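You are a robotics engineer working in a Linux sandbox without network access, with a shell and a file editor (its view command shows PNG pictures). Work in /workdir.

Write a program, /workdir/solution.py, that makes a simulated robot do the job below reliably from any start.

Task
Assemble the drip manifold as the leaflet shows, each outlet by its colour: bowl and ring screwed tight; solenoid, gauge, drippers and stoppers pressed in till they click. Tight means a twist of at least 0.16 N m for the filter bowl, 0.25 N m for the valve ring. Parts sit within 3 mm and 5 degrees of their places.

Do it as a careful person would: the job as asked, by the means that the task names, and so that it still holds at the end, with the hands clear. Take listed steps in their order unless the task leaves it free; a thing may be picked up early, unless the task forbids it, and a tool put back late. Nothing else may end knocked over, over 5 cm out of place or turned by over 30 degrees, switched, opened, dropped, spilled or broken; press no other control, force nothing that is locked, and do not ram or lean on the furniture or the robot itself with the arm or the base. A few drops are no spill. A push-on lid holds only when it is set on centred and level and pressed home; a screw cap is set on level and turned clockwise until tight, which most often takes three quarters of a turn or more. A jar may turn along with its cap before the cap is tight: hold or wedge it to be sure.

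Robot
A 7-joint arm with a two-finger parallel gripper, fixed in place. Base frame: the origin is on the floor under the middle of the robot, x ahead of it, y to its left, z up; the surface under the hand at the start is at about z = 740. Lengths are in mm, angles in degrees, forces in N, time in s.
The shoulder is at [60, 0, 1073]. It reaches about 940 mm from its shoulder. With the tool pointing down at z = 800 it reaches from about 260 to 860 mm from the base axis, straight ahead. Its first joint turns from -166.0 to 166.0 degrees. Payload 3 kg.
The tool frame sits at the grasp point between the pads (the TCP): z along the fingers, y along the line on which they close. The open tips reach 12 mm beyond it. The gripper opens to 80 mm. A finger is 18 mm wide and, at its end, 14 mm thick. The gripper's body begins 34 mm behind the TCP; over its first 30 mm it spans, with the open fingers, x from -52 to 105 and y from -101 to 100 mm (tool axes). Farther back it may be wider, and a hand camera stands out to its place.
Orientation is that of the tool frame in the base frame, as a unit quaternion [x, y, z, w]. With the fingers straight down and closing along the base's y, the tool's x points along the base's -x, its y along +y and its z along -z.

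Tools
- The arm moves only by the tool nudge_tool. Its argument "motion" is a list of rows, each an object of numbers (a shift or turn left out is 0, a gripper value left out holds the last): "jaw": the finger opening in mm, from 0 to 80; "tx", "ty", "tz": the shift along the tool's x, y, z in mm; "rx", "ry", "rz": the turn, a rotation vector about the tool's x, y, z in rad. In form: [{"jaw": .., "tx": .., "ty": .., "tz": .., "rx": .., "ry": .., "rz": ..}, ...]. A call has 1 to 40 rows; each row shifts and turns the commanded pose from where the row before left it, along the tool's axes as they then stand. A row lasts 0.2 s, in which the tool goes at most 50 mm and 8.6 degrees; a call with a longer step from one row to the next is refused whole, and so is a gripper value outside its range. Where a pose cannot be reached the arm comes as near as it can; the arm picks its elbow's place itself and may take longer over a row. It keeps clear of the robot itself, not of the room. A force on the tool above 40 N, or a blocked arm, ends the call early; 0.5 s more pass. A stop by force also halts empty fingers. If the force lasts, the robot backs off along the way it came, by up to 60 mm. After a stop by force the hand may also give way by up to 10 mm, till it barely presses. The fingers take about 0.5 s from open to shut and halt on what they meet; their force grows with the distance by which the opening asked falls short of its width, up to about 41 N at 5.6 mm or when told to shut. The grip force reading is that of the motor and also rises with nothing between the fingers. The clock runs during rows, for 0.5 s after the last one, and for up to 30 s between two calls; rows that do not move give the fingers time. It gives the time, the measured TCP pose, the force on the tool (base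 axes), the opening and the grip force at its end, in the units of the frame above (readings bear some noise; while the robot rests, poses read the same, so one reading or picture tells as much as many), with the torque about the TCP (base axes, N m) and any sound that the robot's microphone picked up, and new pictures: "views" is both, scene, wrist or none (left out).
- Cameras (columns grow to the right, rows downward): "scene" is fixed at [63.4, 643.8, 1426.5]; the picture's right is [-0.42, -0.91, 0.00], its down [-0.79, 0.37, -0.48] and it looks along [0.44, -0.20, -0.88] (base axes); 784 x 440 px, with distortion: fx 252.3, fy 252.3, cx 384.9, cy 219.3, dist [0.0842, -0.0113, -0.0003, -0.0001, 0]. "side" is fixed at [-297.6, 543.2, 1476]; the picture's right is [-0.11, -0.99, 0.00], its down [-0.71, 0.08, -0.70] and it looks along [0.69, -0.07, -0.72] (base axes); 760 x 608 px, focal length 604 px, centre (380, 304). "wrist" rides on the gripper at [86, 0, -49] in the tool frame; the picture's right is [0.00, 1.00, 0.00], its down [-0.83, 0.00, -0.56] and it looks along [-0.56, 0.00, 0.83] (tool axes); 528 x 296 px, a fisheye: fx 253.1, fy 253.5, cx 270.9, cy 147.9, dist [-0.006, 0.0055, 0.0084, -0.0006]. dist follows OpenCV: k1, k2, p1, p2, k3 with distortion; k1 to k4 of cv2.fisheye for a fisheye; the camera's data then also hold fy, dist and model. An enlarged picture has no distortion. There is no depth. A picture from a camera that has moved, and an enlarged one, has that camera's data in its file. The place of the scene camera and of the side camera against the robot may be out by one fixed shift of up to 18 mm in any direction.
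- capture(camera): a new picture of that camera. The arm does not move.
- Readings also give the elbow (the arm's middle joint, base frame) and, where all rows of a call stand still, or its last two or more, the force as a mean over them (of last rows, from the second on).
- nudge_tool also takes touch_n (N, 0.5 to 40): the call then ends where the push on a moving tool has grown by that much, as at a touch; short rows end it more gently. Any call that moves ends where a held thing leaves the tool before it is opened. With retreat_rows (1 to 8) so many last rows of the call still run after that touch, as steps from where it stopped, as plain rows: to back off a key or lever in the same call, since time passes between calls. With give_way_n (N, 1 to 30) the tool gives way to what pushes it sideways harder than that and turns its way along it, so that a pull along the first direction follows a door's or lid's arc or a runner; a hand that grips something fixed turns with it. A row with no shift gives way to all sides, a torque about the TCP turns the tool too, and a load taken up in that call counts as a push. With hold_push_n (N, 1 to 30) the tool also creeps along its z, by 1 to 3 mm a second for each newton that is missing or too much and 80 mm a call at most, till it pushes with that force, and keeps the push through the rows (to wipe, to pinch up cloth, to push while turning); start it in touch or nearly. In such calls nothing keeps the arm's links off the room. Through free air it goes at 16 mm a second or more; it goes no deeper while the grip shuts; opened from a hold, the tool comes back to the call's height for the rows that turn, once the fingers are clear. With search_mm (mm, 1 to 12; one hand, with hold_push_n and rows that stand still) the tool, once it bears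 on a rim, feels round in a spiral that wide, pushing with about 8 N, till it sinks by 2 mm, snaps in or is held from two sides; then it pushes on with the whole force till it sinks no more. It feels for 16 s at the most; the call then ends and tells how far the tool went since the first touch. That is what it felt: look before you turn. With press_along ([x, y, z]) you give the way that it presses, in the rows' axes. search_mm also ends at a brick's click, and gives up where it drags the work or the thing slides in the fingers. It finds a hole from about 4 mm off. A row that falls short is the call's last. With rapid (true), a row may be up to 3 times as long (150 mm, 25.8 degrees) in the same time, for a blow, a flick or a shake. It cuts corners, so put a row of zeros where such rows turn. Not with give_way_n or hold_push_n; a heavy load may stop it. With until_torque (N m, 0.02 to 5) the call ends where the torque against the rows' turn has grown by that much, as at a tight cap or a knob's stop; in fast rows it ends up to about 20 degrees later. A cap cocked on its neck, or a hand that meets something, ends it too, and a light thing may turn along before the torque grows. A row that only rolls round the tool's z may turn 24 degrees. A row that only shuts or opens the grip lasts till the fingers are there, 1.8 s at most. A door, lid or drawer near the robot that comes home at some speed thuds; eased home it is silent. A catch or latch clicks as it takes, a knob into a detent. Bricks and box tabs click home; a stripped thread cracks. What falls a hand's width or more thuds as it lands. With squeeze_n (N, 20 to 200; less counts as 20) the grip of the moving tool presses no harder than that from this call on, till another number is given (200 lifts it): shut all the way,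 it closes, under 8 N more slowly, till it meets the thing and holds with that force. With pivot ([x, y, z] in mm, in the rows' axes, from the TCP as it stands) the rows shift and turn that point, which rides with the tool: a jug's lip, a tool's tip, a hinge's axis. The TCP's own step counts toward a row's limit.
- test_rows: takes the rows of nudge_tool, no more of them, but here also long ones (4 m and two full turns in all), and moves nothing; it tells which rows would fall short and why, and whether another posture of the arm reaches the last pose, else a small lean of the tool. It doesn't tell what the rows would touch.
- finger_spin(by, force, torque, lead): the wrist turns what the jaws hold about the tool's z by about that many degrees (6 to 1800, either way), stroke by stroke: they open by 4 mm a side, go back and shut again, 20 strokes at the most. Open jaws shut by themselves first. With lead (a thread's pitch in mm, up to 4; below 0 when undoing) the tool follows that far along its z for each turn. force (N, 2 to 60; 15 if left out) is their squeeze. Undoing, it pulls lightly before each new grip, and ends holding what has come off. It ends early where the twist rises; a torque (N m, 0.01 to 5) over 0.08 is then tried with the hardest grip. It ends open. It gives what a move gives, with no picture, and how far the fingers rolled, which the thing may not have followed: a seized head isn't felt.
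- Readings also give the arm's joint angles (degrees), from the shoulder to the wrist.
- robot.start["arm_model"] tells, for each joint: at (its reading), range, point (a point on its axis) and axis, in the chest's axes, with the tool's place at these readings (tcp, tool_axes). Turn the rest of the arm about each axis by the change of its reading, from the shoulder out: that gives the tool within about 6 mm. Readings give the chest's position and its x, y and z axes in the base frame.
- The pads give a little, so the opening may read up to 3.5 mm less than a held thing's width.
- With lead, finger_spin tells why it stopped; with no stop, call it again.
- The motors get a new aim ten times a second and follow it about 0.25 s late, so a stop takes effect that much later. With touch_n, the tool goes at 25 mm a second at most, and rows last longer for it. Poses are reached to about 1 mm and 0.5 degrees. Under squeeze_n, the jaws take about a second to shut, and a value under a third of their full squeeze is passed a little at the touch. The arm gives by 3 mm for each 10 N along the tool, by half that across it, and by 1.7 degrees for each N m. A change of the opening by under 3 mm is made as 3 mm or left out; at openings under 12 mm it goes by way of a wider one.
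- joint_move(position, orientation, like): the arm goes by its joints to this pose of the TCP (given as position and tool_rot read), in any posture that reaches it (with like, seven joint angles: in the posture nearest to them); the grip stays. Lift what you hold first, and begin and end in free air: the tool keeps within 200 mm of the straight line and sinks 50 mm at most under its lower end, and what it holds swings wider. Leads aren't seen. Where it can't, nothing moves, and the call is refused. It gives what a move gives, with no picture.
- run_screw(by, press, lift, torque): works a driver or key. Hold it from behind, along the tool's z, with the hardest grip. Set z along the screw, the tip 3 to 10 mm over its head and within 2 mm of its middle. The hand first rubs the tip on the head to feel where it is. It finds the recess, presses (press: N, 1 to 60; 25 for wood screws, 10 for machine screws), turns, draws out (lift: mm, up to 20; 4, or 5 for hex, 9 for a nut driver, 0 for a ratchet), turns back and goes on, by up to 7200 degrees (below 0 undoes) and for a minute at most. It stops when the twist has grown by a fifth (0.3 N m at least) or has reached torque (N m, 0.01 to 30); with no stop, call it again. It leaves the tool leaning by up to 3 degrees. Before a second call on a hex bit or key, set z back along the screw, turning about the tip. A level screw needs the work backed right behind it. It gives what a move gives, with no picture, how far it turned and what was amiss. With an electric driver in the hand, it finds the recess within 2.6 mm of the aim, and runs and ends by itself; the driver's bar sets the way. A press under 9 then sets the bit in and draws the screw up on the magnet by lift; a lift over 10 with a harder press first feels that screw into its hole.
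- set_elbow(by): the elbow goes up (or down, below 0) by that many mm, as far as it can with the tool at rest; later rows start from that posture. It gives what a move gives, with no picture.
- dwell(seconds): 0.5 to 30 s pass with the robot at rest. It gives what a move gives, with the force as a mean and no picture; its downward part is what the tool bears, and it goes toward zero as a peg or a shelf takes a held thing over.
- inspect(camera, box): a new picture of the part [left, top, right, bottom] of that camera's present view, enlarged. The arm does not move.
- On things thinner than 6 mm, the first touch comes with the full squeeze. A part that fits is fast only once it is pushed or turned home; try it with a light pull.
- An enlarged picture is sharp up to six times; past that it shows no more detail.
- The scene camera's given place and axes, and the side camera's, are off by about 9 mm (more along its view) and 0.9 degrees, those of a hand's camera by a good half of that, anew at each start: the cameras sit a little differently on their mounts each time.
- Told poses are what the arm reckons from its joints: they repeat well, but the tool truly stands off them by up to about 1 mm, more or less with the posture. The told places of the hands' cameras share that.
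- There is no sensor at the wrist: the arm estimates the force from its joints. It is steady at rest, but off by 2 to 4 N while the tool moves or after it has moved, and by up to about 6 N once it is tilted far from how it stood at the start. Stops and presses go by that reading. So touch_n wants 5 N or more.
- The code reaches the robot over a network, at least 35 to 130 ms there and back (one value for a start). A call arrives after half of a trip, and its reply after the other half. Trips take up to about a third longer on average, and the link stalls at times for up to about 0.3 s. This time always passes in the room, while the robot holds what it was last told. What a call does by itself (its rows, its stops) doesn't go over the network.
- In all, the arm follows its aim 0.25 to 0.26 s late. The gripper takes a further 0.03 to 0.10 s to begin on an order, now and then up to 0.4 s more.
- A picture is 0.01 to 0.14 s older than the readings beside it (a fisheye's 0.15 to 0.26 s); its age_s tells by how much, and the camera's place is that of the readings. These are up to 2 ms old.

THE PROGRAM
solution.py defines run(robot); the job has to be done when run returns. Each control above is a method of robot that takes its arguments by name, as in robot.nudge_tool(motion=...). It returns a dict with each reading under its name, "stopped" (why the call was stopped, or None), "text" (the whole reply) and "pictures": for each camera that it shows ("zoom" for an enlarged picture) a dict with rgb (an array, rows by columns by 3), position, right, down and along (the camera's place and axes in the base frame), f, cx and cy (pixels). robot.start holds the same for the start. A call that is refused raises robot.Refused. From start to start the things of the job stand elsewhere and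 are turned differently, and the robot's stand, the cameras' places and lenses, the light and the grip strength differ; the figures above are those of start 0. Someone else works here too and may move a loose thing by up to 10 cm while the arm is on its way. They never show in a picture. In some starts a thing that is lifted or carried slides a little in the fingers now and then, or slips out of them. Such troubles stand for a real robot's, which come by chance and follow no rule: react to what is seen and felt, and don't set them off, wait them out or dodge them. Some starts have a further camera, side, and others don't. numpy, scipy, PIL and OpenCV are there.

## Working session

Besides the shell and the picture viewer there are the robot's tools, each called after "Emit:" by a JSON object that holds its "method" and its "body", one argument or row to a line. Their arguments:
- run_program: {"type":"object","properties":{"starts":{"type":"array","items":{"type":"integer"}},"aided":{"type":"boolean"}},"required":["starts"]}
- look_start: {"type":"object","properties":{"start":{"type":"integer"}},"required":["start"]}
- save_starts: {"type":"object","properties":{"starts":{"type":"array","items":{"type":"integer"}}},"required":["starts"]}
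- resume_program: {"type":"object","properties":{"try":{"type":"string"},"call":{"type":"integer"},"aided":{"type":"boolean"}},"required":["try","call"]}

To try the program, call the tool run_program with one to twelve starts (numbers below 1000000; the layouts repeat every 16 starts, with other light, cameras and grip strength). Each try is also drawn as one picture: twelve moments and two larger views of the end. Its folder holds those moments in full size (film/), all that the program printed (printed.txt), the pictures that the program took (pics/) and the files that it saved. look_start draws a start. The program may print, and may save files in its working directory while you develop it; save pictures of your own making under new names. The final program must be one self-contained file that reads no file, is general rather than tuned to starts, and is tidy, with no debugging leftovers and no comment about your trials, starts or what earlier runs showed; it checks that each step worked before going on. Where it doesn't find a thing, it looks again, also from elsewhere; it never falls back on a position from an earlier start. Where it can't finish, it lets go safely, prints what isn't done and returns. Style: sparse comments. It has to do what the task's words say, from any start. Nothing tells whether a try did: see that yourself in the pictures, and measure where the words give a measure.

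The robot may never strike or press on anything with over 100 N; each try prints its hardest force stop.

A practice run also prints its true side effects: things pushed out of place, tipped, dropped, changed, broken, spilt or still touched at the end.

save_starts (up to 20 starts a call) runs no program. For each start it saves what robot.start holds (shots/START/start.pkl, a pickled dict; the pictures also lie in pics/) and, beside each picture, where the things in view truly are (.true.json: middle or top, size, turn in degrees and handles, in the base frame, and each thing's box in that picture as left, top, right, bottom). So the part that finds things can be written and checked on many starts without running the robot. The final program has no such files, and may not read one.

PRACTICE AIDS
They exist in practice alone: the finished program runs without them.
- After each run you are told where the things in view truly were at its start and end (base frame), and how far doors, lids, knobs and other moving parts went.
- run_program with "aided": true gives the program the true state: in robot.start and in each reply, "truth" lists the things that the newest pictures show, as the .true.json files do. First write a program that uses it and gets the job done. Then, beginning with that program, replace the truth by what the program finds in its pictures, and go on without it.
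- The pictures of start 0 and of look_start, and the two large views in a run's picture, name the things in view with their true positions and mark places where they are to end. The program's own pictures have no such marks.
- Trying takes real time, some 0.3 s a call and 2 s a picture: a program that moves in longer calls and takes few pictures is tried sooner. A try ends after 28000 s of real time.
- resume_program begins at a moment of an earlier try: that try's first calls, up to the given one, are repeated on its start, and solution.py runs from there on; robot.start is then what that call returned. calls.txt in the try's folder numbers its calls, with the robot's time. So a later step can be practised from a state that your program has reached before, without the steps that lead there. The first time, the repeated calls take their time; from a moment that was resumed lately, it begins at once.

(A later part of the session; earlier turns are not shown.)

```bash
cd /workdir/dev && cat p5_arm.py p6_plan.py p6b_grasp.py
```

```text
# ---------------------------------------------------------------- moving the arm

@dataclass
class Pose:
    position: np.ndarray
    rot: np.ndarray
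    cost: float = 0.0
    joints: np.ndarray = None

    def raised(self, height):
        return Pose(self.position + height * UP, self.rot, self.cost, self.joints)

    def carry(self, part):
        """From the tool frame to the base frame."""
        return part.moved(self.position, self.rot)

    def relative(self, part):
        return part.moved(-self.position, self.rot.T, self.position)


def row(shift=(0, 0, 0), spin=(0, 0, 0)):
    return dict(zip(("tx", "ty", "tz", "rx", "ry", "rz"), map(float, (*shift, *spin))))


class Arm:
    def __init__(self, robot):
        self.robot = robot
        self.kinematics = Kinematics(robot.start)
        self.mount, self.gain = np.zeros(6), np.ones(3)
        self.held = None
        self.clicks = 0
        self.read(robot.start)
        self.lens = dict(robot.start["pictures"]["wrist"])
        camera = View(self.lens)
        self.eye, self.eye_axes = (camera.eye - self.position) @ self.rot, self.rot.T @ camera.axes

    def read(self, reply):
        self.reply = reply
        self.position = np.array(reply["position"], float)
        self.rot = Rotation.from_quat(reply["tool_rot"]).as_matrix()
        self.joints = np.radians(reply["joint angles"])
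        self.force = np.array(reply.get("mean force", reply["contact_force"]), float)
        self.opening = reply["gripper_width"]
        self.clicks += bool(reply.get("heard")) and any(word in str(reply["heard"]) for word in ("snap", "click"))
        return reply["stopped"]

    @property
    def pose(self):
        return Pose(self.position, self.rot, joints=self.joints)

    def call(self, control, **arguments):
        try:
            return self.read(getattr(self.robot, control)(**arguments))
        except self.robot.Refused as refusal:
            raise Refusal(f"the robot refused a move: {refusal}") from None

    def nudge(self, rows, **options):
        """Runs the rows and tells why they were stopped, if they were."""
        for first in range(0, len(rows), 40):
            stopped = self.call("nudge_tool", motion=rows[first:first + 40], **options)
            if stopped:
                return stopped
        return None

    def line(self, pose, step=40.0, rest=0, **options):
        shift, spin = pose.position - self.position, turn_vector(self.rot.T @ pose.rot)
        count = int(max(length(shift) / step, np.degrees(length(spin)) / 7.5)) + 1
        rows = [row(shift @ self.rot @ turn(spin * i / count) / count, spin / count) for i in range(count)]
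        return self.nudge(rows + [row()] * rest, **options)

    def glide(self, pose, step=40.0, rest=0, **options):
        stopped = self.line(pose, step, rest, **options)
        if stopped or length(self.position - pose.position) > 8:
            raise Trouble(f"the hand didn't get there: {stopped}")

    def descend(self, pose):
        """Comes straight down in shrinking steps, each of which corrects the one before."""
        for height, step in ((18, 35), (6, 12), (0, 6)):
            if self.position[2] > pose.position[2] + height + 1:
                self.glide(pose.raised(height), step, touch_n=16)
        for _ in range(2):
            if length(self.position - pose.position) > 0.6:
                self.glide(pose)

    def swing(self, pose):
        stopped = self.call("joint_move", position=pose.position.tolist(), like=np.degrees(pose.joints).tolist(),
                            orientation=Rotation.from_matrix(pose.rot).as_quat().tolist())
        if stopped or length(self.position - pose.position) > 8:
            raise Trouble(f"the arm didn't get there: {stopped}")

    def weigh(self, shift=np.zeros(3)):
        """Makes a small step and gives the force at rest after it."""
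        stopped = self.nudge([row(shift @ self.rot), row(), row()])
        if stopped:
            raise Trouble(f"a small step was stopped: {stopped}")
        return self.force

    def jaws(self, opening, **options):
        self.nudge([{"jaw": float(np.clip(opening, 0, 80))}], **options)

    def camera(self, pose):
        """The hand camera as it would stand at that pose, with no fresh picture."""
        right, down, along = (pose.rot @ self.eye_axes).T
        place = {"position": pose.position + pose.rot @ self.eye, "right": right, "down": down, "along": along}
        return View(self.lens | place, self.mount)

    def picture(self, point=None, size=None):
        """A view from the hand: all of it, or `size` mm round `point`."""
        if point is None:
            picture = self.robot.capture(camera="wrist")["pictures"]["wrist"]
        else:
            camera = self.camera(self.pose)
            limit = np.array([camera.width, camera.height])
            half = np.clip(size / 2 * camera.scale(point), 24, camera.height / 2 - 2)
            middle = np.clip(camera.project(point), half + 1, limit - half - 1)
            box = np.round([*(middle - half), *(middle + half)]).astype(int).tolist()
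            picture = self.robot.inspect(camera="wrist", box=box)["pictures"]["zoom"]
        view = View(picture, self.mount, self.gain)
        view.hide(fingers(self.opening), self.pose)
        return view


# ---------------------------------------------------------------- the bench and where the hand fits

def stub(radius, height, foot, axis=UP):
    return Part(Kind("", [(radius, 0), (radius, height)], ()), np.array(foot, float), np.array(axis, float)).skin


MANIFOLD_SKIN = np.vstack([
    grid((-310, 90), (-55, 55), 15, 8), grid((-80, 80), (-36, 36), 55, 5), stub(15, 245, (-325, 0, 35), (1, 0, 0)),
    stub(22, 40, FILTER.at(22)), stub(17, 8, FILTER.at(62)), stub(30.5, 30, VALVE.at(27)), stub(25, 11, VALVE.at(57)),
    stub(10, 15, GAUGE_PORT.at(47)), *[stub(8.5, 10, outlet.at(56)) for outlet in OUTLETS]])


MANIFOLD_HULLS = [grid((-82, 82), (-38, 38), z, 200) for z in (15, 67)], [
    grid((-327, -80), (-17, 17), z, 300) for z in (15, 64)], [
    circle(12) * 33 + VALVE.at(z) for z in (15, 70)], [circle(12) * 25 + FILTER.at(z) for z in (15, 72)]


class Bench:
    """What is known of the things on the bench."""

    def __init__(self):
        self.frame = self.leaflet = None
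        self.racks = np.zeros((0, 3))
        self.loose = []
        self.fitted = []
        self.trodden = []
        self.blemishes = []

    def placed(self, part):
        """From the manifold's frame to the base frame."""
        return part.moved(self.frame.world(np.zeros(3)), self.frame.axes)

    def obstacles(self, without=None):
        parts = [part for part in self.loose if part is not without] + [self.placed(part) for part in self.fitted]
        stand = np.vstack([sheet(grid((-215, 215), (-5, 302), 0, 14)), grid((-215, 215), (0, 195), 6, 20),
                           grid((-800, 800), (0, 400), 0, 30)[:, [0, 2, 1]] + [0, 230, 0]])
        return np.vstack([self.frame.world(MANIFOLD_SKIN), self.leaflet.world(stand), self.racks]
                         + [part.skin for part in parts])

    def is_open(self, port):
        return all(length((part.foot - port.top)[:2]) > 1 for part in self.fitted)

    def note_racks(self, view):
        tops = spot_racks(view)
        if len(self.racks) and len(tops):
            tops = tops[cKDTree(self.racks).query(tops)[0] > 7]
        self.racks = np.vstack([self.racks, tops])

    def floor_plan(self):
        """Places that lie between things that were seen on the bench, and so are on it too."""
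        known = np.vstack([self.frame.world(MANIFOLD_SKIN[::20]), self.racks, *self.trodden])[:, :2]
        places = self.frame.world(grid((-900, 700), (-400, 400), 0, 30))
        return places[Delaunay(known).find_simplex(places[:, :2]) >= 0]

    def mask(self, view):
        """Hides the manifold and the leaflet in the view, but not the known parts in front of the leaflet."""
        paper = np.zeros_like(view.hidden)
        for u, v in itertools.product(range(-220, 200, 110), range(-6, 300, 104)):
            tile = grid((u, u + 110), (v, v + 104), 0, 60)
            for corners in (self.leaflet.world(sheet(tile)), self.leaflet.world(tile * [1, 0.66, 0])):
                if ((corners - view.eye) @ view.axes[:, 2]).min() > 0:
                    fill(paper, view.project(corners), 1)
        for part in self.loose:
            if part.score > 0.65:
                fill(paper, view.project(part.rings(part.kind.profile + [2, 0], 12)), 0)
        view.hidden |= paper
        for hull in MANIFOLD_HULLS:
            fill(view.hidden, view.project(self.frame.world(np.vstack(hull))), 1)
        for part in self.fitted:
            view.cover(self.placed(part), 2)
        return view

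    def in_range(self, point):
        return length(self.frame.local(point) - [-120, 0, 0]) < 700

    def floor(self, point):
        """The height of what lies under a point: the bench, the manifold's board or a rack."""
        x, y, _ = self.frame.local(point)
        if -310 < x < 90 and abs(y) < 55:
            return self.frame.z + 15
        return self.frame.z + 18 * (np.sum(np.linalg.norm((self.racks - point)[:, :2], axis=1) < 9) > 2)

    def doubts(self, view):
        """Places at which the view differs from what is known, or shows it much better."""
        matter = ((view.colours["matter"] > 0.45) & (view.hidden == 0)).astype(np.uint8)
        places = []
        for part in self.loose:
            sight = view.sight(part.middle)
            if sight > 0.2 and view.shows(view.project(part.middle)):
                patch = Patch(view, part.kind, part.middle)
                if patch.visible(part) > 0.85 and (patch.agreement(part) < 0.35 or sight > 2 * part.sight):
                    places.append(part.middle)
            fill(matter, view.project(part.rings(part.kind.profile + [3, 0], 12)), 0)
        matter = cv2.morphologyEx(matter, cv2.MORPH_CLOSE, np.ones((3, 3), np.uint8))
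        count, labels = cv2.connectedComponents(cv2.morphologyEx(matter, cv2.MORPH_OPEN, np.ones((3, 3), np.uint8)))
        for label in range(1, count):
            blob = (labels == label).astype(np.uint8)
            place = view.on_level(np.argwhere(blob).mean(0)[::-1] + 0.5, TABLE + 12)[0]
            around = (cv2.dilate(blob, np.ones((13, 13))) > cv2.dilate(blob, np.ones((7, 7)))) & (view.hidden == 0)
            if (view.sight(place) > 0.2 and self.in_range(place) and 130 < blob.sum() / view.scale(place) ** 2 < 5000
                    and view.colours["wood"][around].sum() > 0.4 * around.sum()
                    and all(length((place - other)[:2]) > 10 for other in self.blemishes)):
                places.append(place)
        return places

    def learn(self, view, place):
        """Notes and returns the part that an enlarged view shows at that place, if it shows one."""
        found = []
        for kind in KINDS:
            for pixel in spots(view, kind):
                if length(pixel - view.project(place)) < 36 * view.scale(place):
                    found += recognise(view, pixel, kind, self.floor(place))[:2]
        found = [part for part in sorted(found, key=lambda part: -part.score)[:6] if part.score > 0.35]
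        found = [measured(view, part) for part in found + [part for part in self.loose if length(part.middle - place) < 5]]
        say('    learn', self.frame.local(place)[:2].round(), [(p.kind.name, round(p.tilt), round(p.score, 2)) for p in found], view.number)  # DBG
        best = max((part for part in found if part.score > 0.5), key=lambda part: part.score, default=None)
        taken = [(place, 12)] + [(best.middle, best.kind.radius + 4) for _ in range(best is not None)]
        self.loose = [part for part in self.loose if all(length((part.middle - at)[:2]) > reach for at, reach in taken)]
        if best:
            self.loose.append(best)
        elif view.shows(view.project(place + 30 * circle(12))).all():
            self.blemishes.append(place)
        if best and best.score > 0.65:
            self.trodden.append(best.middle)
        return best


def hand(opening, held=None):
    load = [] if held is None else [held.rings(held.kind.profile, 10).reshape(-1, 3)]
    return Solid(HAND_BODY + fingers(opening) + load)


def near(points, position, reach=340):
    return points[np.linalg.norm(points - position, axis=1) < reach]


class Planner:
    def __init__(self, arm, bench):
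        self.arm, self.bench, self.kinematics = arm, bench, arm.kinematics
        self.goal, self.shunned = arm.pose, []

    def bad_name(self, pose):
        """How often things have gone wrong with the hand at much the same pose."""
        return sum(length((pose.position - other.position)[:2]) < 25 and np.trace(pose.rot.T @ other.rot) > 2.85
                   for other in self.shunned)

    def workable(self, poses, solid, points, margin, rise=0.0):
        """Those of the poses that the arm reaches with the hand clear, also `rise` higher; easiest first."""
        clear = []
        for pose in poses:
            if solid.lowest(pose.position, pose.rot) > self.bench.frame.z + min(margin, 0.7):
                around = near(points, pose.position)
                gap = solid.gap(pose.position, pose.rot, around)
                if gap > margin and all(solid.gap(pose.position + h * UP, pose.rot, around) > margin
                                        for h in np.arange(15, min(rise, 50), 15)):
                    cost = pose.cost + 3 * np.exp((margin - gap) / 4) + 3 * self.bad_name(pose)
                    clear.append(Pose(pose.position, pose.rot, cost))
        if not clear:
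            return []
        positions, rots = np.array([p.position for p in clear]), np.array([p.rot for p in clear])
        joints, strain = self.kinematics.postures(positions, rots)
        higher, reached = self.kinematics.solve(positions + rise * UP, rots, joints, 12)
        for pose, q, cost in zip(clear, higher, np.where(reached, strain, np.inf)):
            pose.joints, pose.cost = q, pose.cost + cost + 0.1 * np.abs(q - self.arm.joints).max()
        return sorted((pose for pose in clear if np.isfinite(pose.cost)), key=lambda pose: pose.cost)

    def outlooks(self, point, distances, pitches=(30, 15, 0, -15), yaws=range(0, 360, 30)):
        """Poses from which the hand camera looks at `point`, steeply and from near if it can."""
        gaze = self.arm.eye_axes[:, 2]
        poses = [Pose(point - rot @ (self.arm.eye + distance * gaze), rot, 0.6 * i + 0.5 * k)
                 for i, pitch in enumerate(pitches) for rot in (attitude(yaw, pitch) for yaw in yaws)
                 for k, distance in enumerate(distances)]
        return self.workable(poses, hand(80, self.arm.held), self.bench.obstacles(), 25)

    def lifted(self, pose, height):
        joints, reached = self.kinematics.solve((pose.position + height * UP)[None], pose.rot[None], pose.joints[None], 16)
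        return Pose(pose.position + height * UP, pose.rot, joints=joints[0]) if reached[0] else None

    def legs(self, start, end, solid, points):
        """The stops of a move by the joints, or None where that would come too near to something."""
        share = np.linspace(0, 1, int(np.abs(end.joints - start.joints).max() / 0.06) + 6)[:, None]
        joints = start.joints + share * (end.joints - start.joints)
        positions, rots = self.kinematics.forward(joints)[:2]
        gaps = [min(solid.gap(p, r, near(points, p)), solid.lowest(p, r) - TABLE) for p, r in zip(positions, rots)]
        if min(gaps) < min(25, gaps[0] - 3, gaps[-1] - 3):
            return None
        astray = np.linalg.norm(positions - start.position - share * (end.position - start.position), axis=1).max()
        if astray < 120 and positions[:, 2].min() > min(start.position[2], end.position[2]) - 30:
            return [end]
        return [Pose(positions[i], rots[i], joints=joints[i]) for i in (len(share) // 3, 2 * len(share) // 3)] + [end]

    def swing(self, stop, splits=3):
        """Moves by the joints; a move that is refused is made in halves, and at last in a straight line."""
        try:
            self.arm.swing(stop)
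        except Refusal:
            say('    refused', splits, np.degrees(self.arm.joints).round(), np.degrees(stop.joints).round())  # DBG
            if not splits:
                return self.arm.glide(stop)
            joints = (self.arm.joints + stop.joints) / 2
            positions, rots = self.kinematics.forward(joints[None])[:2]
            self.swing(Pose(positions[0], rots[0], joints=joints), splits - 1)
            self.swing(stop, splits - 1)

    def travel(self, goal):
        """Takes the hand to `goal`, no higher over the things on the way than it has to."""
        self.goal = goal
        solid = hand(self.arm.opening, self.arm.held)
        points = self.bench.obstacles()[::2]
        heights = (0, 35, 70, 120, 180, 260)
        starts = {h: self.lifted(self.arm.pose, h) for h in heights}
        ends = {h: self.lifted(goal, h) for h in heights}
        for up, down in sorted(itertools.product(heights, heights), key=lambda h: sum(h) + 0.5 * max(h)):
            stops = starts[up] and ends[down] and self.legs(starts[up], ends[down], solid, points)
            if stops:
                if up:
                    self.arm.glide(starts[up])
                for stop in stops:
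                    self.swing(stop)
                if down:
                    self.arm.glide(goal, rest=1)
                else:
                    self.arm.nudge([row()])
                return
        raise Trouble("no clear way was found")


@dataclass
class Grasp:
    pose: Pose
    height: float
    width: float
    squeeze: float

    @property
    def opening(self):
        return self.width + 13

    def settled(self, part):
        """The part, given in the tool frame, as the closing pads centre it and bring it into line."""
        if abs(part.axis[1]) > 0.7:
            return part.moved(-part.middle * [0, 1, 0])
        axis = unit(part.axis * [1, 0, 1])
        return Part(part.kind, part.at(self.height) * [1, 0, 1] - self.height * axis, axis)


def upright_pitch(held):
    """The tool's pitch at which the held part stands upright."""
    return float(np.degrees(np.arctan2(held.axis[0], -held.axis[2])))


def working_pitches(part, step):
    """The pitches at which the part may be taken for that step, the best first; none if it has to be righted."""
    pitches = (0,) if step.way == "screw" else (0, -12, 15, 30, 45, 40)
    return [pitch for pitch in pitches if abs(pitch - part.tilt) < (4 if step.way == "screw" else 52)]


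class Handler(Planner):
    """Chooses how to take parts, and how to put them in or down."""

    def grasps(self, part, rots, hold, obstacles, shift=np.zeros(3)):
        solid, point = hand(Grasp(None, *hold).opening), part.at(hold[0]) + shift
        poses = []
        for rot, cost in rots:
            position = point - 3.2 * rot[:, 2]
            position[2] += max(0, part.lowest + 1.6 - solid.lowest(position, rot))
            poses.append(Pose(position, rot, cost))
        poses = [pose for pose in poses if pose.position[2] - point[2] < 10]
        return [Grasp(pose, *hold) for pose in self.workable(poses, solid, obstacles, 2, HOVER)]

    def working_grasps(self, part, pitch, obstacles):
        yaws = range(0, 360, 15) if part.tilt < 15 else [bearing(-part.axis)]
        return self.grasps(part, [(attitude(yaw, pitch), 0) for yaw in yaws], HOLDS[part.kind], obstacles)

    def direct_grasp(self, part, step):
        """A grasp in which the part can go straight to its place, if there is one."""
        obstacles = self.bench.obstacles(part)
        for pitch in working_pitches(part, step):
            for grasp in self.working_grasps(part, pitch, obstacles)[:1]:
                if grasp.pose.cost < 12 and self.placings(step, grasp.pose.relative(part), obstacles):
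                    return grasp
        return None

    def any_grasp(self, part, step):
        """A grasp in which the part can be laid out afresh; a lying one swivels into line with the pads."""
        obstacles, along = self.bench.obstacles(part), bearing(part.axis)
        standing = abs(part.axis[2]) > 0.96
        hold = HOLDS[part.kind] if part.tilt < 15 else FALLEN_HOLDS.get(part.kind, HOLDS[part.kind])
        if standing:
            rots = [(attitude(yaw, pitch), abs(pitch) / 15) for yaw in range(0, 360, 15) for pitch in range(-30, 61, 10)]
        else:
            rots = [(attitude(yaw + skew, pitch, roll), abs(pitch) / 15 + abs(skew) / 6 + abs(roll) / 3)
                    for yaw in (along, along + 180) for skew in (0, 9, -9, 18, -18, 27, -27)
                    for pitch in (0, 10, -10, 20, -20, 28, -28, 37, 46, 53) for roll in (0, 9, -9)]
        if not working_pitches(part, step):
            rots = [(rot, cost + max(0, angle_between(-rot[:, 2], part.axis) - 45) / 4) for rot, cost in rots]
        found = self.grasps(part, rots, hold, obstacles)
        if abs(part.tilt - 90) < 5 and part.kind.height < 60:
            for side in (0, 5.5, -5.5):
                rots = [(attitude(yaw, pitch), (4 if working_pitches(part, step) else 25) + abs(side) / 2 + abs(pitch) / 15)
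                        for yaw in (along - 90, along + 90) for pitch in (0, 10, -10, 20, -20, 28, -28, 37, 46)]
                endwise = (part.kind.height / 2, part.kind.height, hold[2])
                found += self.grasps(part, rots, endwise, obstacles, side * heading(along + 90))
        return min(found, key=lambda grasp: grasp.pose.cost, default=None)

    def placings(self, step, held, obstacles):
        """Tool poses at which the held part is home; a part that drops in may be let go a little higher."""
        solid, frame = hand(HOLDS[step.kind][1] + 5), self.bench.frame
        rots = [attitude(yaw, upright_pitch(held)) for yaw in frame.yaw + np.arange(0, 360, 10)]
        for height in (0, 4, 8) if step.way == "drop" else (0,):
            foot = frame.world(step.port.at(step.seat + height))
            poses = self.workable([Pose(foot - rot @ held.foot, rot) for rot in rots], solid, obstacles, 0.7, 110)
            if poses:
                return poses
        return []

    def righted(self):
        """The tool's attitude at which the held part is as upright as it can be put down."""
        held, solid = self.arm.held, hand(self.arm.opening + 13)
        upright = upright_pitch(held)
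        rots = [attitude(0, pitch) for pitch in sorted([np.clip(upright, -55, 60), *range(-54, 61, 3)],
                                                       key=lambda pitch: abs(wrap(pitch - upright)))]
        return next((rot for rot in rots if solid.lowest(-held.turned(rot).lowest * UP, rot) > 0.5), self.arm.rot)

    def parking(self, step, grasp):
        """A pose at which to put the held part down so that it can be taken again for its step."""
        arm, obstacles, held = self.arm, self.bench.obstacles(), self.arm.held
        righting = not working_pitches(grasp.pose.carry(held), step) and abs(held.axis[1]) < 0.5
        rot = self.righted() if righting else grasp.pose.rot
        tipped = held.turned(rot)
        out = (self.bench.floor_plan() - self.kinematics.shoulder) * [1, 1, 0]
        spots = out + self.kinematics.shoulder * [1, 1, 0]
        room = cKDTree(obstacles[:, :2]).query(spots[:, :2])[0] - np.hypot(held.kind.radius, held.kind.height / 2)
        costs = (np.linalg.norm((spots - arm.position)[:, :2], axis=1) / 200 + ((np.linalg.norm(out, axis=1) - 500) / 150) ** 2
                 + 2 * np.exp((20 + 50 * righting - room) / 25))
        solid = hand(arm.opening + 13)
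        for index in [i for i in np.argsort(costs) if room[i] > 15][:60]:
            options = []
            for swing in (0, 30, -30, 60, -60) if abs(tipped.axis[2]) < 0.96 else range(0, 360, 45):
                spin = turn(np.radians(bearing(out[index]) + swing - bearing(-tipped.axis)) * UP)
                laid = tipped.turned(spin)
                position = spots[index] - laid.middle * [1, 1, 0] + (self.bench.frame.z + 0.6 - laid.lowest) * UP
                laid = laid.moved(position)
                cost = 0
                for pitch in [] if righting else working_pitches(laid, step)[:1]:
                    cost = min((again.pose.cost for again in self.working_grasps(laid, pitch, obstacles)), default=np.inf)
                if cost < 4:
                    options.append(Pose(position, spin @ rot, cost))
            options = self.workable(options, solid, obstacles, 6, HOVER)
            if options:
                return options[0]
        raise Trouble("there is no room to put a part down")
```

```bash
cd /workdir/dev && cat p7_look.py p8_job.py dbg.py
```

```text
# ---------------------------------------------------------------- looking round

class Scout:
    """Finds out, with the hand camera, where things are."""

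    def __init__(self, arm, bench, planner):
        self.arm, self.bench, self.planner = arm, bench, planner
        self.surveys = 0

    @property
    def front(self):
        """The heading from the manifold to the robot's side of it."""
        return self.bench.frame.yaw - 90

    def look_at(self, point, *choices):
        for pose in self.planner.outlooks(point, *choices)[:2]:
            with suppress(Trouble):
                self.planner.travel(pose)
                return True
        return False

    def picture(self, point=None, size=None):
        """A view in which all but the loose parts is masked."""
        view = self.bench.mask(self.arm.picture(point, size))
        if self.arm.held:
            view.cover(self.arm.pose.carry(self.arm.held), 4)
        return view

    def find_manifold(self):
        kinematics = self.arm.kinematics
        ahead = bearing(self.arm.position - kinematics.shoulder)
        found = []
        for swing in (0, 30, -30, 60, -60):
            position = kinematics.shoulder * [1, 1, 0] + 470 * heading(ahead + swing) + (TABLE + 380) * UP
            rot = attitude(ahead + swing + 180, 18)
            pose = Pose(position, rot, joints=kinematics.postures(position[None], rot[None])[0][0])
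            if self.bench.frame is None:
                self.arm.swing(pose)
                self.arm.nudge([row()])
            else:
                self.planner.travel(pose)
            found.append(spot_manifold(self.arm.picture()))
            say('manifold', found[-1])  # DBG
            if found[-1][1] > 0.65 - 0.015 * len(self.bench.fitted):
                break
        frame, score = max(found, key=lambda spotted: spotted[1])
        if score < 0.35:
            raise Trouble("the manifold can't be found")
        return frame

    def read_leaflet(self):
        """Finds the leaflet and gives the outlets' colours."""
        bench = self.bench
        guess = bench.frame.nudged([-130, 210, 0])
        bench.leaflet = bench.frame.nudged([-130, 110, 0])
        for x, distance in ((-150, 420), (0, 380), (-60, 330), (-300, 420), (100, 420)):
            if self.look_at(bench.frame.world([x, 200, 80]), (distance, distance + 40), (-10, 0), [self.front]):
                leaflet, score = spot_leaflet(self.arm.picture(), guess)
                if score > 0.6:
                    bench.leaflet = leaflet
                    colours = read_plan(self.arm.picture(leaflet.world(sheet(PLAN_DOTS.mean(0))), 130), leaflet)
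                    say('leaflet', bench.frame.local(leaflet.world(UP)), score, colours)  # DBG
                    if colours:
                        return colours
        raise Trouble("the leaflet can't be read")

    def calibrate(self, spin):
        """Finds how the hand camera really sits, and its colour cast, from views of the outlets."""
        bench, views = self.bench, []
        for swing, pitch, distance in ((0, 30, 300), (0, 0, 200), (70, 22, 210), (-70, 22, 210)):
            middle = bench.frame.world(65 * UP)
            if self.look_at(middle, distance + np.array([0, 30, 60]), (pitch, pitch - 8), self.front + spin + swing * np.array([1, 0.8])):
                views.append(self.arm.picture(middle, 210))
        bench.frame, self.arm.mount = fit_mount(views, bench.frame)
        top = views[0].project(bench.frame.world(grid((-70, 70), (-5, 5), 55, 5)))
        grey = np.median(views[0].sample(views[0].image, top), 0)
        self.arm.gain = self.arm.gain * grey.mean() / grey
        say('calibrated', bench.frame, self.arm.mount, self.arm.gain)  # DBG

    def close_up(self, part):
        return self.arm.picture(part.middle, 1.4 * max(part.kind.height, 2 * part.kind.radius) + 25)

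    def port_view(self, point, size):
        """An enlarged view in which the fitted and held parts are masked."""
        view = self.arm.picture(point, size)
        for part in self.bench.fitted:
            if part.kind is not BONNET and part.kind is not RING:
                view.cover(self.bench.placed(part), 0.5)
        if self.arm.held:
            view.cover(self.arm.pose.carry(self.arm.held), 1.5)
        return view

    def realign(self):
        """Measures anew where the manifold stands, looking for it from afar if it has moved much."""
        bench = self.bench
        for attempt in range(3):
            if attempt:
                bench.frame = replace(self.find_manifold(), z=bench.frame.z)
            ports = [port for port in (GAUGE_PORT, *OUTLETS) if bench.is_open(port)]
            middle = bench.frame.world(np.mean([port.top for port in ports], 0))
            if self.look_at(middle, (230, 260), (25, 15, 5)):
                view = self.port_view(middle, 240)
                frame, score = match_ports(view, bench.frame, ports, 17, 10 if len(ports) > 2 else 1)
                frame, support = fit_rims(view, frame, ports, [3, 3, 1.5, 0.5])
                say('realign', bench.frame.local(frame.world(np.zeros(3))), frame.yaw - bench.frame.yaw, score / len(ports), support, view.number)  # DBG
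                if support > 14 * len(ports):
                    bench.frame = replace(frame, z=bench.frame.z)
                    return
        raise Trouble("the manifold's ports can't be made out")

    def study(self, place):
        return self.bench.learn(self.picture(place, 125), place)

    def scan(self, but=None):
        """Brings what is known of the loose things up to date with what the camera sees now."""
        view = self.picture()
        self.bench.note_racks(view)
        for place in self.bench.doubts(view):
            if but is None or length(place - but) > 1:
                self.study(place)

    def survey(self):
        """Looks over the whole bench, each time from other places."""
        self.bench.blemishes = []
        shift, spin = ((0, 0), (130, 40), (-65, -40))[self.surveys % 3]
        self.surveys += 1
        stations = [(x, -120) for x in (-470, -210, 50, 310)] + [(x, 130) for x in (310, 50, -210, -470)]
        for x, y in stations:
            point = self.bench.frame.world([x + shift, y, 0])
            if self.look_at(point, (340, 380, 420), (30, 20, 10, 0), self.front + spin + np.array([0, -20, 20])):
                self.scan()
        say('survey', len(self.bench.loose), 't', self.arm.reply['time'])  # DBG

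    def search(self, point):
        """Looks round a place from two sides."""
        self.bench.blemishes = []
        for side in (0, 180):
            if self.look_at(np.array([*point[:2], TABLE]), (300, 340), (30, 20, 10, 0), self.front + side + np.arange(-60, 61, 30)):
                self.scan()


# ---------------------------------------------------------------- doing the job

class Fitter:
    def __init__(self, robot):
        self.arm, self.bench = Arm(robot), Bench()
        self.planner = Handler(self.arm, self.bench)
        self.scout = Scout(self.arm, self.bench, self.planner)
        self.grasp = self.imprint = None
        self.seated = self.fast = False
        self.misses = self.clicks = 0

    def prepare(self):
        """Gets to know the bench and gives the steps of the job."""
        for spin in (0, 25, -25):
            with suppress(Trouble):
                self.bench.frame = self.scout.find_manifold()
                colours = self.scout.read_leaflet()
                self.scout.calibrate(spin)
                self.scout.survey()
                return FIRST_STEPS + [Step(FITTINGS[colour], port, 55, "press") for colour, port in zip(colours, OUTLETS)]
        raise Trouble("the manifold or its leaflet can't be made out")

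    # -- taking parts

    def fetch(self, step):
        """Takes a part for the step, or lays one out afresh if none can go straight to its place."""
        for _ in range(4):
            parts = sorted((part for part in self.bench.loose if part.kind is step.kind), key=lambda part: -part.score)
            if parts:
                break
            self.scout.survey()
        else:
            raise Missing(f"no {step.kind.name} can be found")
        parts = [part for part in parts if part.score > parts[0].score - 0.2]
        for part in parts:
            grasp = self.planner.direct_grasp(part, step)
            if grasp:
                return self.pick(part, grasp)
        options = [(part, grasp) for part in parts if (grasp := self.planner.any_grasp(part, step))]
        if not options:
            self.bench.loose = [part for part in self.bench.loose if part not in parts]
            self.scout.search(parts[0].middle)
            raise Trouble(f"the {step.kind.name} lies where the hand can't take it")
        self.pick(*min(options, key=lambda option: option[1].pose.cost))
        self.park(step)

    def pick(self, part, grasp):
        arm, bench = self.arm, self.bench
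        say(' pick', part.kind.name, bench.frame.local(part.middle), 'tilt %.0f pitch %.0f cost %.1f' % (part.tilt, np.degrees(np.arcsin(grasp.pose.rot[2, 0])), grasp.pose.cost), 't', arm.reply['time'])  # DBG
        arm.jaws(grasp.opening)
        self.planner.travel(grasp.pose.raised(HOVER))
        self.scout.scan(but=part.middle)
        seen = self.scout.study(part.middle)
        if not (seen and seen.kind is part.kind and length(seen.middle - part.middle) < 8
                and angle_between(seen.axis, part.axis) < 15):
            if not any(other.kind is part.kind and length(other.middle - part.middle) < 130 for other in bench.loose):
                self.scout.search(part.middle)
            raise Trouble(f"the {part.kind.name} isn't where it was")
        spin = turn(np.radians(wrap(bearing(seen.axis) - bearing(part.axis))) * UP * (15 < part.tilt < 165))
        pose = Pose(seen.middle + spin @ (grasp.pose.position - part.middle), spin @ grasp.pose.rot)
        solid = hand(grasp.opening)
        pose.position[2] += max(0, seen.lowest + 1.4 - solid.lowest(pose.position, pose.rot))
        if solid.gap(pose.position, pose.rot, near(bench.obstacles(seen), pose.position)) < 0.5:
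            raise Trouble(f"something is in the way of the {part.kind.name}")
        say('  seen', seen.middle - part.middle, '%.1f' % angle_between(seen.axis, part.axis))  # DBG
        self.grip(seen, replace(grasp, pose=pose))
        bench.loose.remove(seen)
        arm.glide(arm.pose.raised(HOVER), 20)

    def grip(self, part, grasp):
        """Comes down on the part, shuts the fingers and checks that it sits in them as it was meant to."""
        arm = self.arm
        self.grasp, self.misses = grasp, 0
        arm.descend(grasp.pose)
        arm.jaws(0, squeeze_n=grasp.squeeze)
        if not self.holding():
            raise Trouble(f"the fingers didn't close on the {part.kind.name}")
        held = grasp.settled(arm.pose.relative(part))
        expected = arm.pose.carry(held)
        view = self.scout.close_up(expected)
        ahead = heading(bearing(arm.rot[:, 0]))
        seen = fit_part(view, expected, np.column_stack([ahead, np.cross(UP, ahead), UP]), [3, 0.3, 0.2, 0.3, 0.3, 0.3], arm.position, 4.0)
        say('  in hand', held.foot, 'off %.1f score %.2f agree %.2f w %.1f' % ((seen.foot - expected.foot) @ ahead, seen.score, Patch(view, part.kind, seen.middle).agreement(seen), arm.opening), view.number)  # DBG
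        arm.held, self.imprint = held, Imprint(view, arm.pose, held)

    def holding(self):
        return -4.8 < self.arm.opening - self.grasp.width < 2

    def let_go(self, room):
        self.arm.jaws(self.grasp.width + room)
        self.arm.held = None

    def park(self, step):
        arm = self.arm
        for _ in range(3):
            pose = self.planner.parking(step, self.grasp)
            self.planner.travel(pose.raised(HOVER))
            self.scout.scan()
            if hand(self.grasp.opening, arm.held).gap(pose.position, pose.rot, near(self.bench.obstacles(), pose.position)) > 3:
                break
        else:
            raise Trouble("things keep getting in the way")
        arm.descend(pose.raised(8))
        self.sink(pose, 5)
        part = arm.pose.carry(arm.held)
        self.let_go(13)
        arm.glide(arm.pose.raised(HOVER), 20, rest=1)
        say('  parked', self.bench.frame.local(part.middle), 'tilt %.0f' % part.tilt)  # DBG
        if not self.scout.study(part.middle):
            self.scout.scan()

    # -- putting them in

    def sight_port(self, step):
        """The manifold's frame as the step's port shows it from where the hand is now."""
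        bench = self.bench
        own = SOCKET if step.kind is RING else step.port
        ports = [own] + [port for port in (VALVE, GAUGE_PORT, *OUTLETS) if own is not SOCKET and port is not own
                         and bench.is_open(port) and length(port.top - own.top) < (80 if step.kind is BOWL else 60)]
        middle = bench.frame.world(np.mean([port.top for port in ports], 0))
        view = self.scout.port_view(middle, 2 * max(length(bench.frame.world(p.top) - middle) + p.radius for p in ports) + 30)
        frame, score = match_ports(view, bench.frame, ports, 6, 0)
        frame, support = fit_rims(view, frame, ports, [2, 2, 0.3, 0.1])
        say('  port', bench.frame.local(frame.world(own.top)) - own.top, 'score %.2f' % score, support, len(ports), view.number)  # DBG
        if support < 12:
            self.scout.realign()
            raise Trouble("the port isn't where it was")
        if own is not SOCKET:
            bench.frame = replace(frame, z=bench.frame.z)
        return frame

    def aim(self, step, goal):
        """Hovers over the port, measures it and the held part, and gives the pose at which the part is in."""
        arm, bench = self.arm, self.bench
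        height = bench.frame.local(goal.carry(arm.held).foot)[2]
        top = bench.frame.world(SOCKET.top if step.kind is RING else step.port.top)
        for clearance in range(50, 111, 10):
            hover = goal.raised(top[2] - bench.frame.z - height + clearance)
            camera = arm.camera(hover)
            if camera.shows(camera.project(top), 28):
                break
        self.planner.travel(hover)
        arm.held = self.imprint.follow(self.scout.close_up(arm.pose.carry(self.imprint.held)), arm.pose)
        frame = self.sight_port(step)
        rot = attitude(bearing(goal.rot[:, 0]), upright_pitch(arm.held))
        say('  aim yaw %.0f cost %.1f lift %.0f' % (wrap(bearing(rot[:, 0]) - frame.yaw), goal.cost, height - step.seat), np.degrees(arm.joints).round())  # DBG
        goal = Pose(frame.world(step.port.at(height)) - rot @ arm.held.foot, rot)
        if hand(self.grasp.width + 5).gap(goal.position, goal.rot, near(bench.obstacles(), goal.position)) < -1:
            raise Trouble("the hand doesn't fit as it was meant to")
        return goal

    def sink(self, goal, limit, rest=None):
        """Goes down by small steps till it is at `goal`, pushes with `limit` or a click is heard, then eases off.

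        Gives how far above `goal` the hand has stayed.
        """
        arm, clicks = self.arm, self.arm.clicks
        rest = arm.weigh() if rest is None else rest
        give = arm.rot @ (GIVE * (UP @ arm.rot))
        for _ in range(60):
            load, left = arm.force - rest, arm.position[2] - goal.position[2]
            if left < 0.4 or load[2] > limit or length(arm.force) > 33 or arm.clicks > clicks:
                break
            if load[2] < 3 and limit < 15:
                arm.weigh((goal.position - arm.position) * [0.7, 0.7, 0] - min(left, 3) * UP)
            else:
                aside = load * [1, 1, 0]
                arm.weigh(0.1 * unit(aside) * max(0, length(aside) - 4) - (4.5 if load[2] < 17 else 3) * give)
            say('     sink %.1f' % (arm.position[2] - goal.position[2]), (arm.position - goal.position)[:2], arm.force - rest, arm.reply.get('heard', '')) if (arm.force - rest)[2] > 3 or left < 4 else None  # DBG
        left, push = arm.position[2] - goal.position[2], (arm.force - rest)[2]
        if push > 3:
            arm.weigh((push - 1) * give)
        return left

    def enter(self, step, goal):
        """Brings the held part down into its port, feeling for the way if it bears on a rim; gives the force at rest."""
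        arm, short = self.arm, {"drop": 4.0, "press": 6.0, "screw": 10.5}[step.way]
        top = max([step.port.top[2]] + [part.at(part.kind.height)[2] for part in self.bench.fitted
                                        if length((part.foot - step.port.top)[:2]) < 1])
        arm.descend(goal.raised(top + 5 - self.bench.frame.local(goal.carry(arm.held).foot)[2]))
        rest = arm.weigh()
        left = self.sink(goal, 8, rest)
        if left > short:
            say('  SEARCH %.1f' % left)  # DBG
            arm.nudge([row()] * 2, hold_push_n=9, search_mm=5, press_along=(-UP @ arm.rot).tolist())
            left = arm.position[2] - goal.position[2]
            say('   found', arm.position - goal.position, (arm.position - goal.position) @ Frame(0, 0, bearing(arm.rot[:, 0])).axes)  # DBG
            arm.weigh(1.5 * UP)
        if left > short or not self.holding():
            self.misses += 1
            raise Trouble(f"the {step.kind.name} doesn't go in")
        return rest

    def free_sweep(self, centre):
        """How far the hand can turn back, and then on, round a port without meeting anything."""
        arm, obstacles = self.arm, near(self.bench.obstacles(), centre)
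        solid, yaw = hand(self.grasp.width + 7), bearing(arm.rot[:, 0])
        spare = np.degrees([arm.joints[6] - arm.kinematics.low[6], arm.kinematics.high[6] - arm.joints[6]]) - 12
        angles = np.arange(-int(spare[0]), spare[1], 5)
        free = [solid.gap(centre - 2 * UP, attitude(yaw - angle), obstacles) > 1 for angle in angles]
        runs = [[angle for angle, _ in run] for clear, run in itertools.groupby(zip(angles, free), key=lambda a: a[1]) if clear]
        if not runs:
            raise Trouble("there is no room to turn the hand")
        run = min(runs, key=lambda run: max(run[0], -run[-1], 0))
        return run[0], min(run[-1], run[0] + 250)

    def twist(self, centre, degrees, pace, **options):
        """Turns the held part clockwise round its port, following the thread; gives how far, and whether it was stopped."""
        arm = self.arm
        count, yaw = int(np.ceil(degrees / pace)), bearing(arm.rot[:, 0])
        stroke = row(-UP @ arm.rot * LEAD * degrees / count / 360, -UP @ arm.rot * np.radians(degrees / count))
        stopped = arm.nudge([stroke] * count, pivot=((centre - arm.position) * [1, 1, 0] @ arm.rot).tolist(), **options)
        if stopped and "torque" not in stopped:
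            raise Trouble(f"the turning was stopped: {stopped}")
        return (yaw - bearing(arm.rot[:, 0]) + 20) % 360 - 20, bool(stopped)

    def is_tight(self, centre):
        twists = []
        for _ in range(3):
            self.twist(centre, 2.5, 2.5)
            twists.append(self.arm.reply["moment"][2])
        say('   twists', twists)  # DBG
        return np.mean(twists) > 0.42

    def screw(self, step, goal):
        """Turns the held part, stroke by stroke, till it is tight."""
        arm = self.arm
        centre = goal.carry(arm.held).foot * [1, 1, 0] + goal.position[2] * UP
        arm.weigh(-1.5 * UP)
        zero = bearing(arm.rot[:, 0])
        first, last = self.free_sweep(centre)
        at = total = 0.0
        say('  screw from %.1f' % (arm.position[2] - centre[2]), first, last)  # DBG
        while total < 1800:
            if last - at > 10:
                turned, stopped = self.twist(centre, last - at, 7.5, until_torque=0.5)
                at, total = at + turned, total + turned
                say('   turned %.0f left %.1f' % (total, arm.position[2] - centre[2]), stopped, arm.force, arm.reply['moment'][2], arm.opening)  # DBG
                if stopped or arm.reply["moment"][2] > 0.35:
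                    if self.is_tight(centre):
                        return
                    at += 7.5
            else:
                level = arm.position[2]
                arm.jaws(self.grasp.width + 7)
                count = int((at - first) / 22) + 1
                arm.nudge([row(spin=UP @ arm.rot * np.radians(at - first) / count)] * count)
                arm.glide(Pose(np.array([*centre[:2], level]), attitude(zero - first)))
                arm.jaws(0)
                at = first
                if not self.holding():
                    raise Trouble(f"the {step.kind.name} has left its thread")
        raise Trouble(f"the {step.kind.name} doesn't get tight")

    def insert(self, step):
        """Carries the held part to its port and puts it in."""
        arm = self.arm
        usable = working_pitches(self.grasp.pose.carry(arm.held), step) and self.misses < 2 and abs(arm.held.axis[1]) < 0.5
        options = usable and self.planner.placings(step, arm.held, self.bench.obstacles())
        if not options:
            return self.park(step)
        goal = self.aim(step, options[0])
        self.clicks = arm.clicks
        rest = self.enter(step, goal)
        self.seated = True
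        if step.way == "screw":
            self.screw(step, goal)
        elif step.way == "press" and arm.clicks == self.clicks:
            self.sink(goal.raised(-4), 29, rest)
        self.fast = step.way != "press"
        self.withdraw()

    def withdraw(self):
        arm = self.arm
        self.let_go(5)
        arm.glide(arm.pose.raised(20), 10)
        arm.glide(arm.pose.raised(70 if arm.rot[2, 0] < -0.4 else 40), rest=1)

    # -- checking and mending

    def tamp(self, step):
        """Presses a part home from above with the fingertips."""
        arm, bench = self.arm, self.bench
        shoulder = max(height for radius, height in step.kind.profile if radius > 4.5)
        tips = bench.frame.world(step.port.at(step.seat + shoulder))
        arm.jaws(7)
        poses = [Pose(tips + 12 * UP, attitude(yaw)) for yaw in range(0, 360, 15)]
        for pose in self.planner.workable(poses, hand(7), bench.obstacles(), 2, HOVER)[:1]:
            self.planner.travel(pose.raised(HOVER))
            arm.descend(pose.raised(12))
            rest = arm.weigh()
            self.sink(pose.raised(-3), 8, rest)
            say('  TAMP', self.sink(pose.raised(-3), 31, rest))  # DBG
            arm.glide(pose.raised(HOVER), 20, rest=1)

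    def at_port(self, step):
        """The step's part as the camera sees it at its port."""
        expected = self.bench.placed(step.home)
        view = self.scout.close_up(expected)
        seen = fit_part(view, expected, np.eye(3), [0.7, 0.7, 3, 2, 2, 0.1], expected.foot, 3.0)
        say('  home?', seen.foot - expected.foot, 'tilt %.1f score %.2f agree %.2f' % (seen.tilt, seen.score, Patch(view, step.kind, seen.middle).agreement(seen)), view.number)  # DBG
        return seen

    def confirm(self, step):
        """Checks a part that has been put in, and notes it as fitted if it is."""
        self.at_port(step)
        if step.way == "press":
            if self.arm.clicks == self.clicks:
                self.tamp(step)
            self.fast = self.arm.clicks > self.clicks
        if not self.fast:
            raise Missing(f"the {step.kind.name} isn't fast")
        self.bench.fitted.append(step.home)
        if step.way == "screw":
            with suppress(Trouble):
                self.scout.realign()

    def recover(self):
        """Gets the hand clear, and looks for a part that has left it."""
        arm = self.arm
        self.planner.shunned.append(self.planner.goal)
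        arm.nudge([row()] * 3)
        lost = arm.held is not None and not self.holding()
        place = arm.position
        if arm.held is None or lost or self.seated:
            arm.held = None
            arm.jaws(max(arm.opening, self.grasp.width if self.grasp else 0) + 6)
        if arm.position[2] < TABLE + 170:
            arm.line(arm.pose.raised(HOVER), 20, rest=1)
        if lost and not self.seated:
            say('  LOST at', self.bench.frame.local(place))  # DBG
            self.scout.search(place)

    def do(self, step):
        say('==', step.kind.name, 't', self.arm.reply['time'])  # DBG
        self.seated = self.fast = False
        self.planner.shunned = []
        for _ in range(20):
            try:
                if self.seated:
                    return self.confirm(step)
                if self.arm.held is None:
                    self.fetch(step)
                else:
                    self.insert(step)
            except Missing:
                raise
            except Trouble as trouble:
                say('  TROUBLE', trouble, 't', self.arm.reply['time'])  # DBG
                with suppress(Trouble):
                    self.recover()
        raise Trouble(f"the {step.kind.name} couldn't be fitted")

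    def retire(self, step):
        """Puts down what the hand still holds and takes the hand up, clear of everything."""
        arm = self.arm
        if arm.held is not None:
            with suppress(Trouble):
                self.park(step)
        with suppress(Trouble):
            arm.line(arm.pose.raised(max(0, TABLE + 260 - arm.position[2])))


def run(robot):
    fitter, steps = Fitter(robot), list(FIRST_STEPS)
    try:
        steps = fitter.prepare()
        while steps:
            fitter.do(steps[0])
            steps.pop(0)
    except Trouble as trouble:
        print(f"Stopped, as {trouble}. Not fitted: {', '.join(step.kind.name for step in steps)}.")
    fitter.retire(steps[0] if steps else None)


# ---- DEBUG
import re as _re, time as _time, pickle as _pickle, traceback as _tb
np.set_printoptions(precision=1, suppress=True, linewidth=200)
_log = open('log.txt', 'w')
def say(*a): print(*a, file=_log, flush=True)
def _brief(r):
    keep = [l for l in r['text'].split('\n') if not _re.match(r'(tool_rot|elbow|chest|joints allow|joint angles|stopped|truth)', l)]
    return '; '.join(keep).replace('contact_', '').replace('gripper_', '').replace('position', 'p').replace('mean force', 'mf').replace('grip_force', 'g').replace('time: ', 't')
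_call = Arm.call
def _logged(self, control, **a):
    s = _call(self, control, **a)
    if (s and 'torque' not in s and 'search_mm' not in a) or (self.reply.get('heard') and 'snap' not in str(self.reply['heard'])):
        say('    CALL', control[0], len(a.get('motion', [])), _brief(self.reply)[:200], '|', (s or '')[:200])
    return s
Arm.call = _logged
_pics = open('pics.pkl', 'wb'); _n = [0]; _fit = [None]; _truth = [None]
class _Spy:
    def __init__(self, robot): self._robot = robot
    def __getattr__(self, name):
        thing = getattr(self._robot, name)
        if name not in ('capture', 'inspect'): return thing
        def spied(**a):
            r = thing(**a); t = r.get('truth'); _truth[0] = t['things'] if isinstance(t, dict) else t
            return r
        return spied
_picture = Arm.picture
def _kept(self, point=None, size=None):
    v = _picture(self, point, size); f = _fit[0]; b = f.bench
    pic = dict(v.picture); pic['rgb'] = cv2.imencode('.jpg', np.ascontiguousarray(pic['rgb']), [cv2.IMWRITE_JPEG_QUALITY, 98, cv2.IMWRITE_JPEG_SAMPLING_FACTOR, cv2.IMWRITE_JPEG_SAMPLING_FACTOR_444])[1]
    P = lambda p: p and (p.kind.name, p.foot, p.axis, p.score, p.sight)
    F = lambda f: f and (f.x, f.y, f.yaw, f.z)
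    _pickle.dump(dict(picture=pic, position=self.position, rot=self.rot, joints=self.joints, opening=self.opening, mount=self.mount, gain=self.gain, time=self.reply['time'], point=point, truth=_truth[0],
                      held=P(self.held), frame=F(b.frame), leaflet=F(b.leaflet), loose=[P(p) for p in b.loose], fitted=[P(p) for p in b.fitted], racks=b.racks.astype(np.float16), trodden=np.array(b.trodden, np.float16),
                      why='<'.join(s.name for s in _tb.extract_stack()[-2:-7:-1])), _pics); _pics.flush()
    v.number = _n[0]; _n[0] += 1
    return v
Arm.picture = _kept
_init = Fitter.__init__
def _noted(self, robot): _fit[0] = self; _init(self, _Spy(robot))
Fitter.__init__ = _noted
RESUME = None
_prepare = Fitter.prepare
def _resumed(self):
    if not RESUME: return _prepare(self)
    with open(f'/workdir/runs/{RESUME[0]}/pics.pkl', 'rb') as f:
        for _ in range(RESUME[1] + 1): p = _pickle.load(f)
    K = {k.name: k for k in KINDS}; PP = lambda t: Part(K[t[0]], *t[1:]); a, b = self.arm, self.bench
    a.mount, a.gain, b.frame, b.leaflet, b.racks = p['mount'], p['gain'], Frame(*p['frame']), Frame(*p['leaflet']), p['racks'].astype(float)
    b.loose, b.fitted = [PP(t) for t in p['loose']], [PP(t) for t in p['fitted']]
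    b.trodden = list(p['trodden'].astype(float)) if 'trodden' in p else [q.middle for q in b.loose]
    colours = 'green red blue black red blue black green'.split()
    return (FIRST_STEPS + [Step(FITTINGS[c], o, 55, 'press') for c, o in zip(colours, OUTLETS)])[len(b.fitted):][:RESUME[2]]
Fitter.prepare = _resumed
_run = run
def run(robot):
    try: _run(robot)
    except Exception: say(_tb.format_exc()); raise
    finally: say('END t', _fit[0].arm.reply['time'], 'pics', _n[0], 'cpu %.0f' % _time.process_time(), 'fitted', len(_fit[0].bench.fitted))
```

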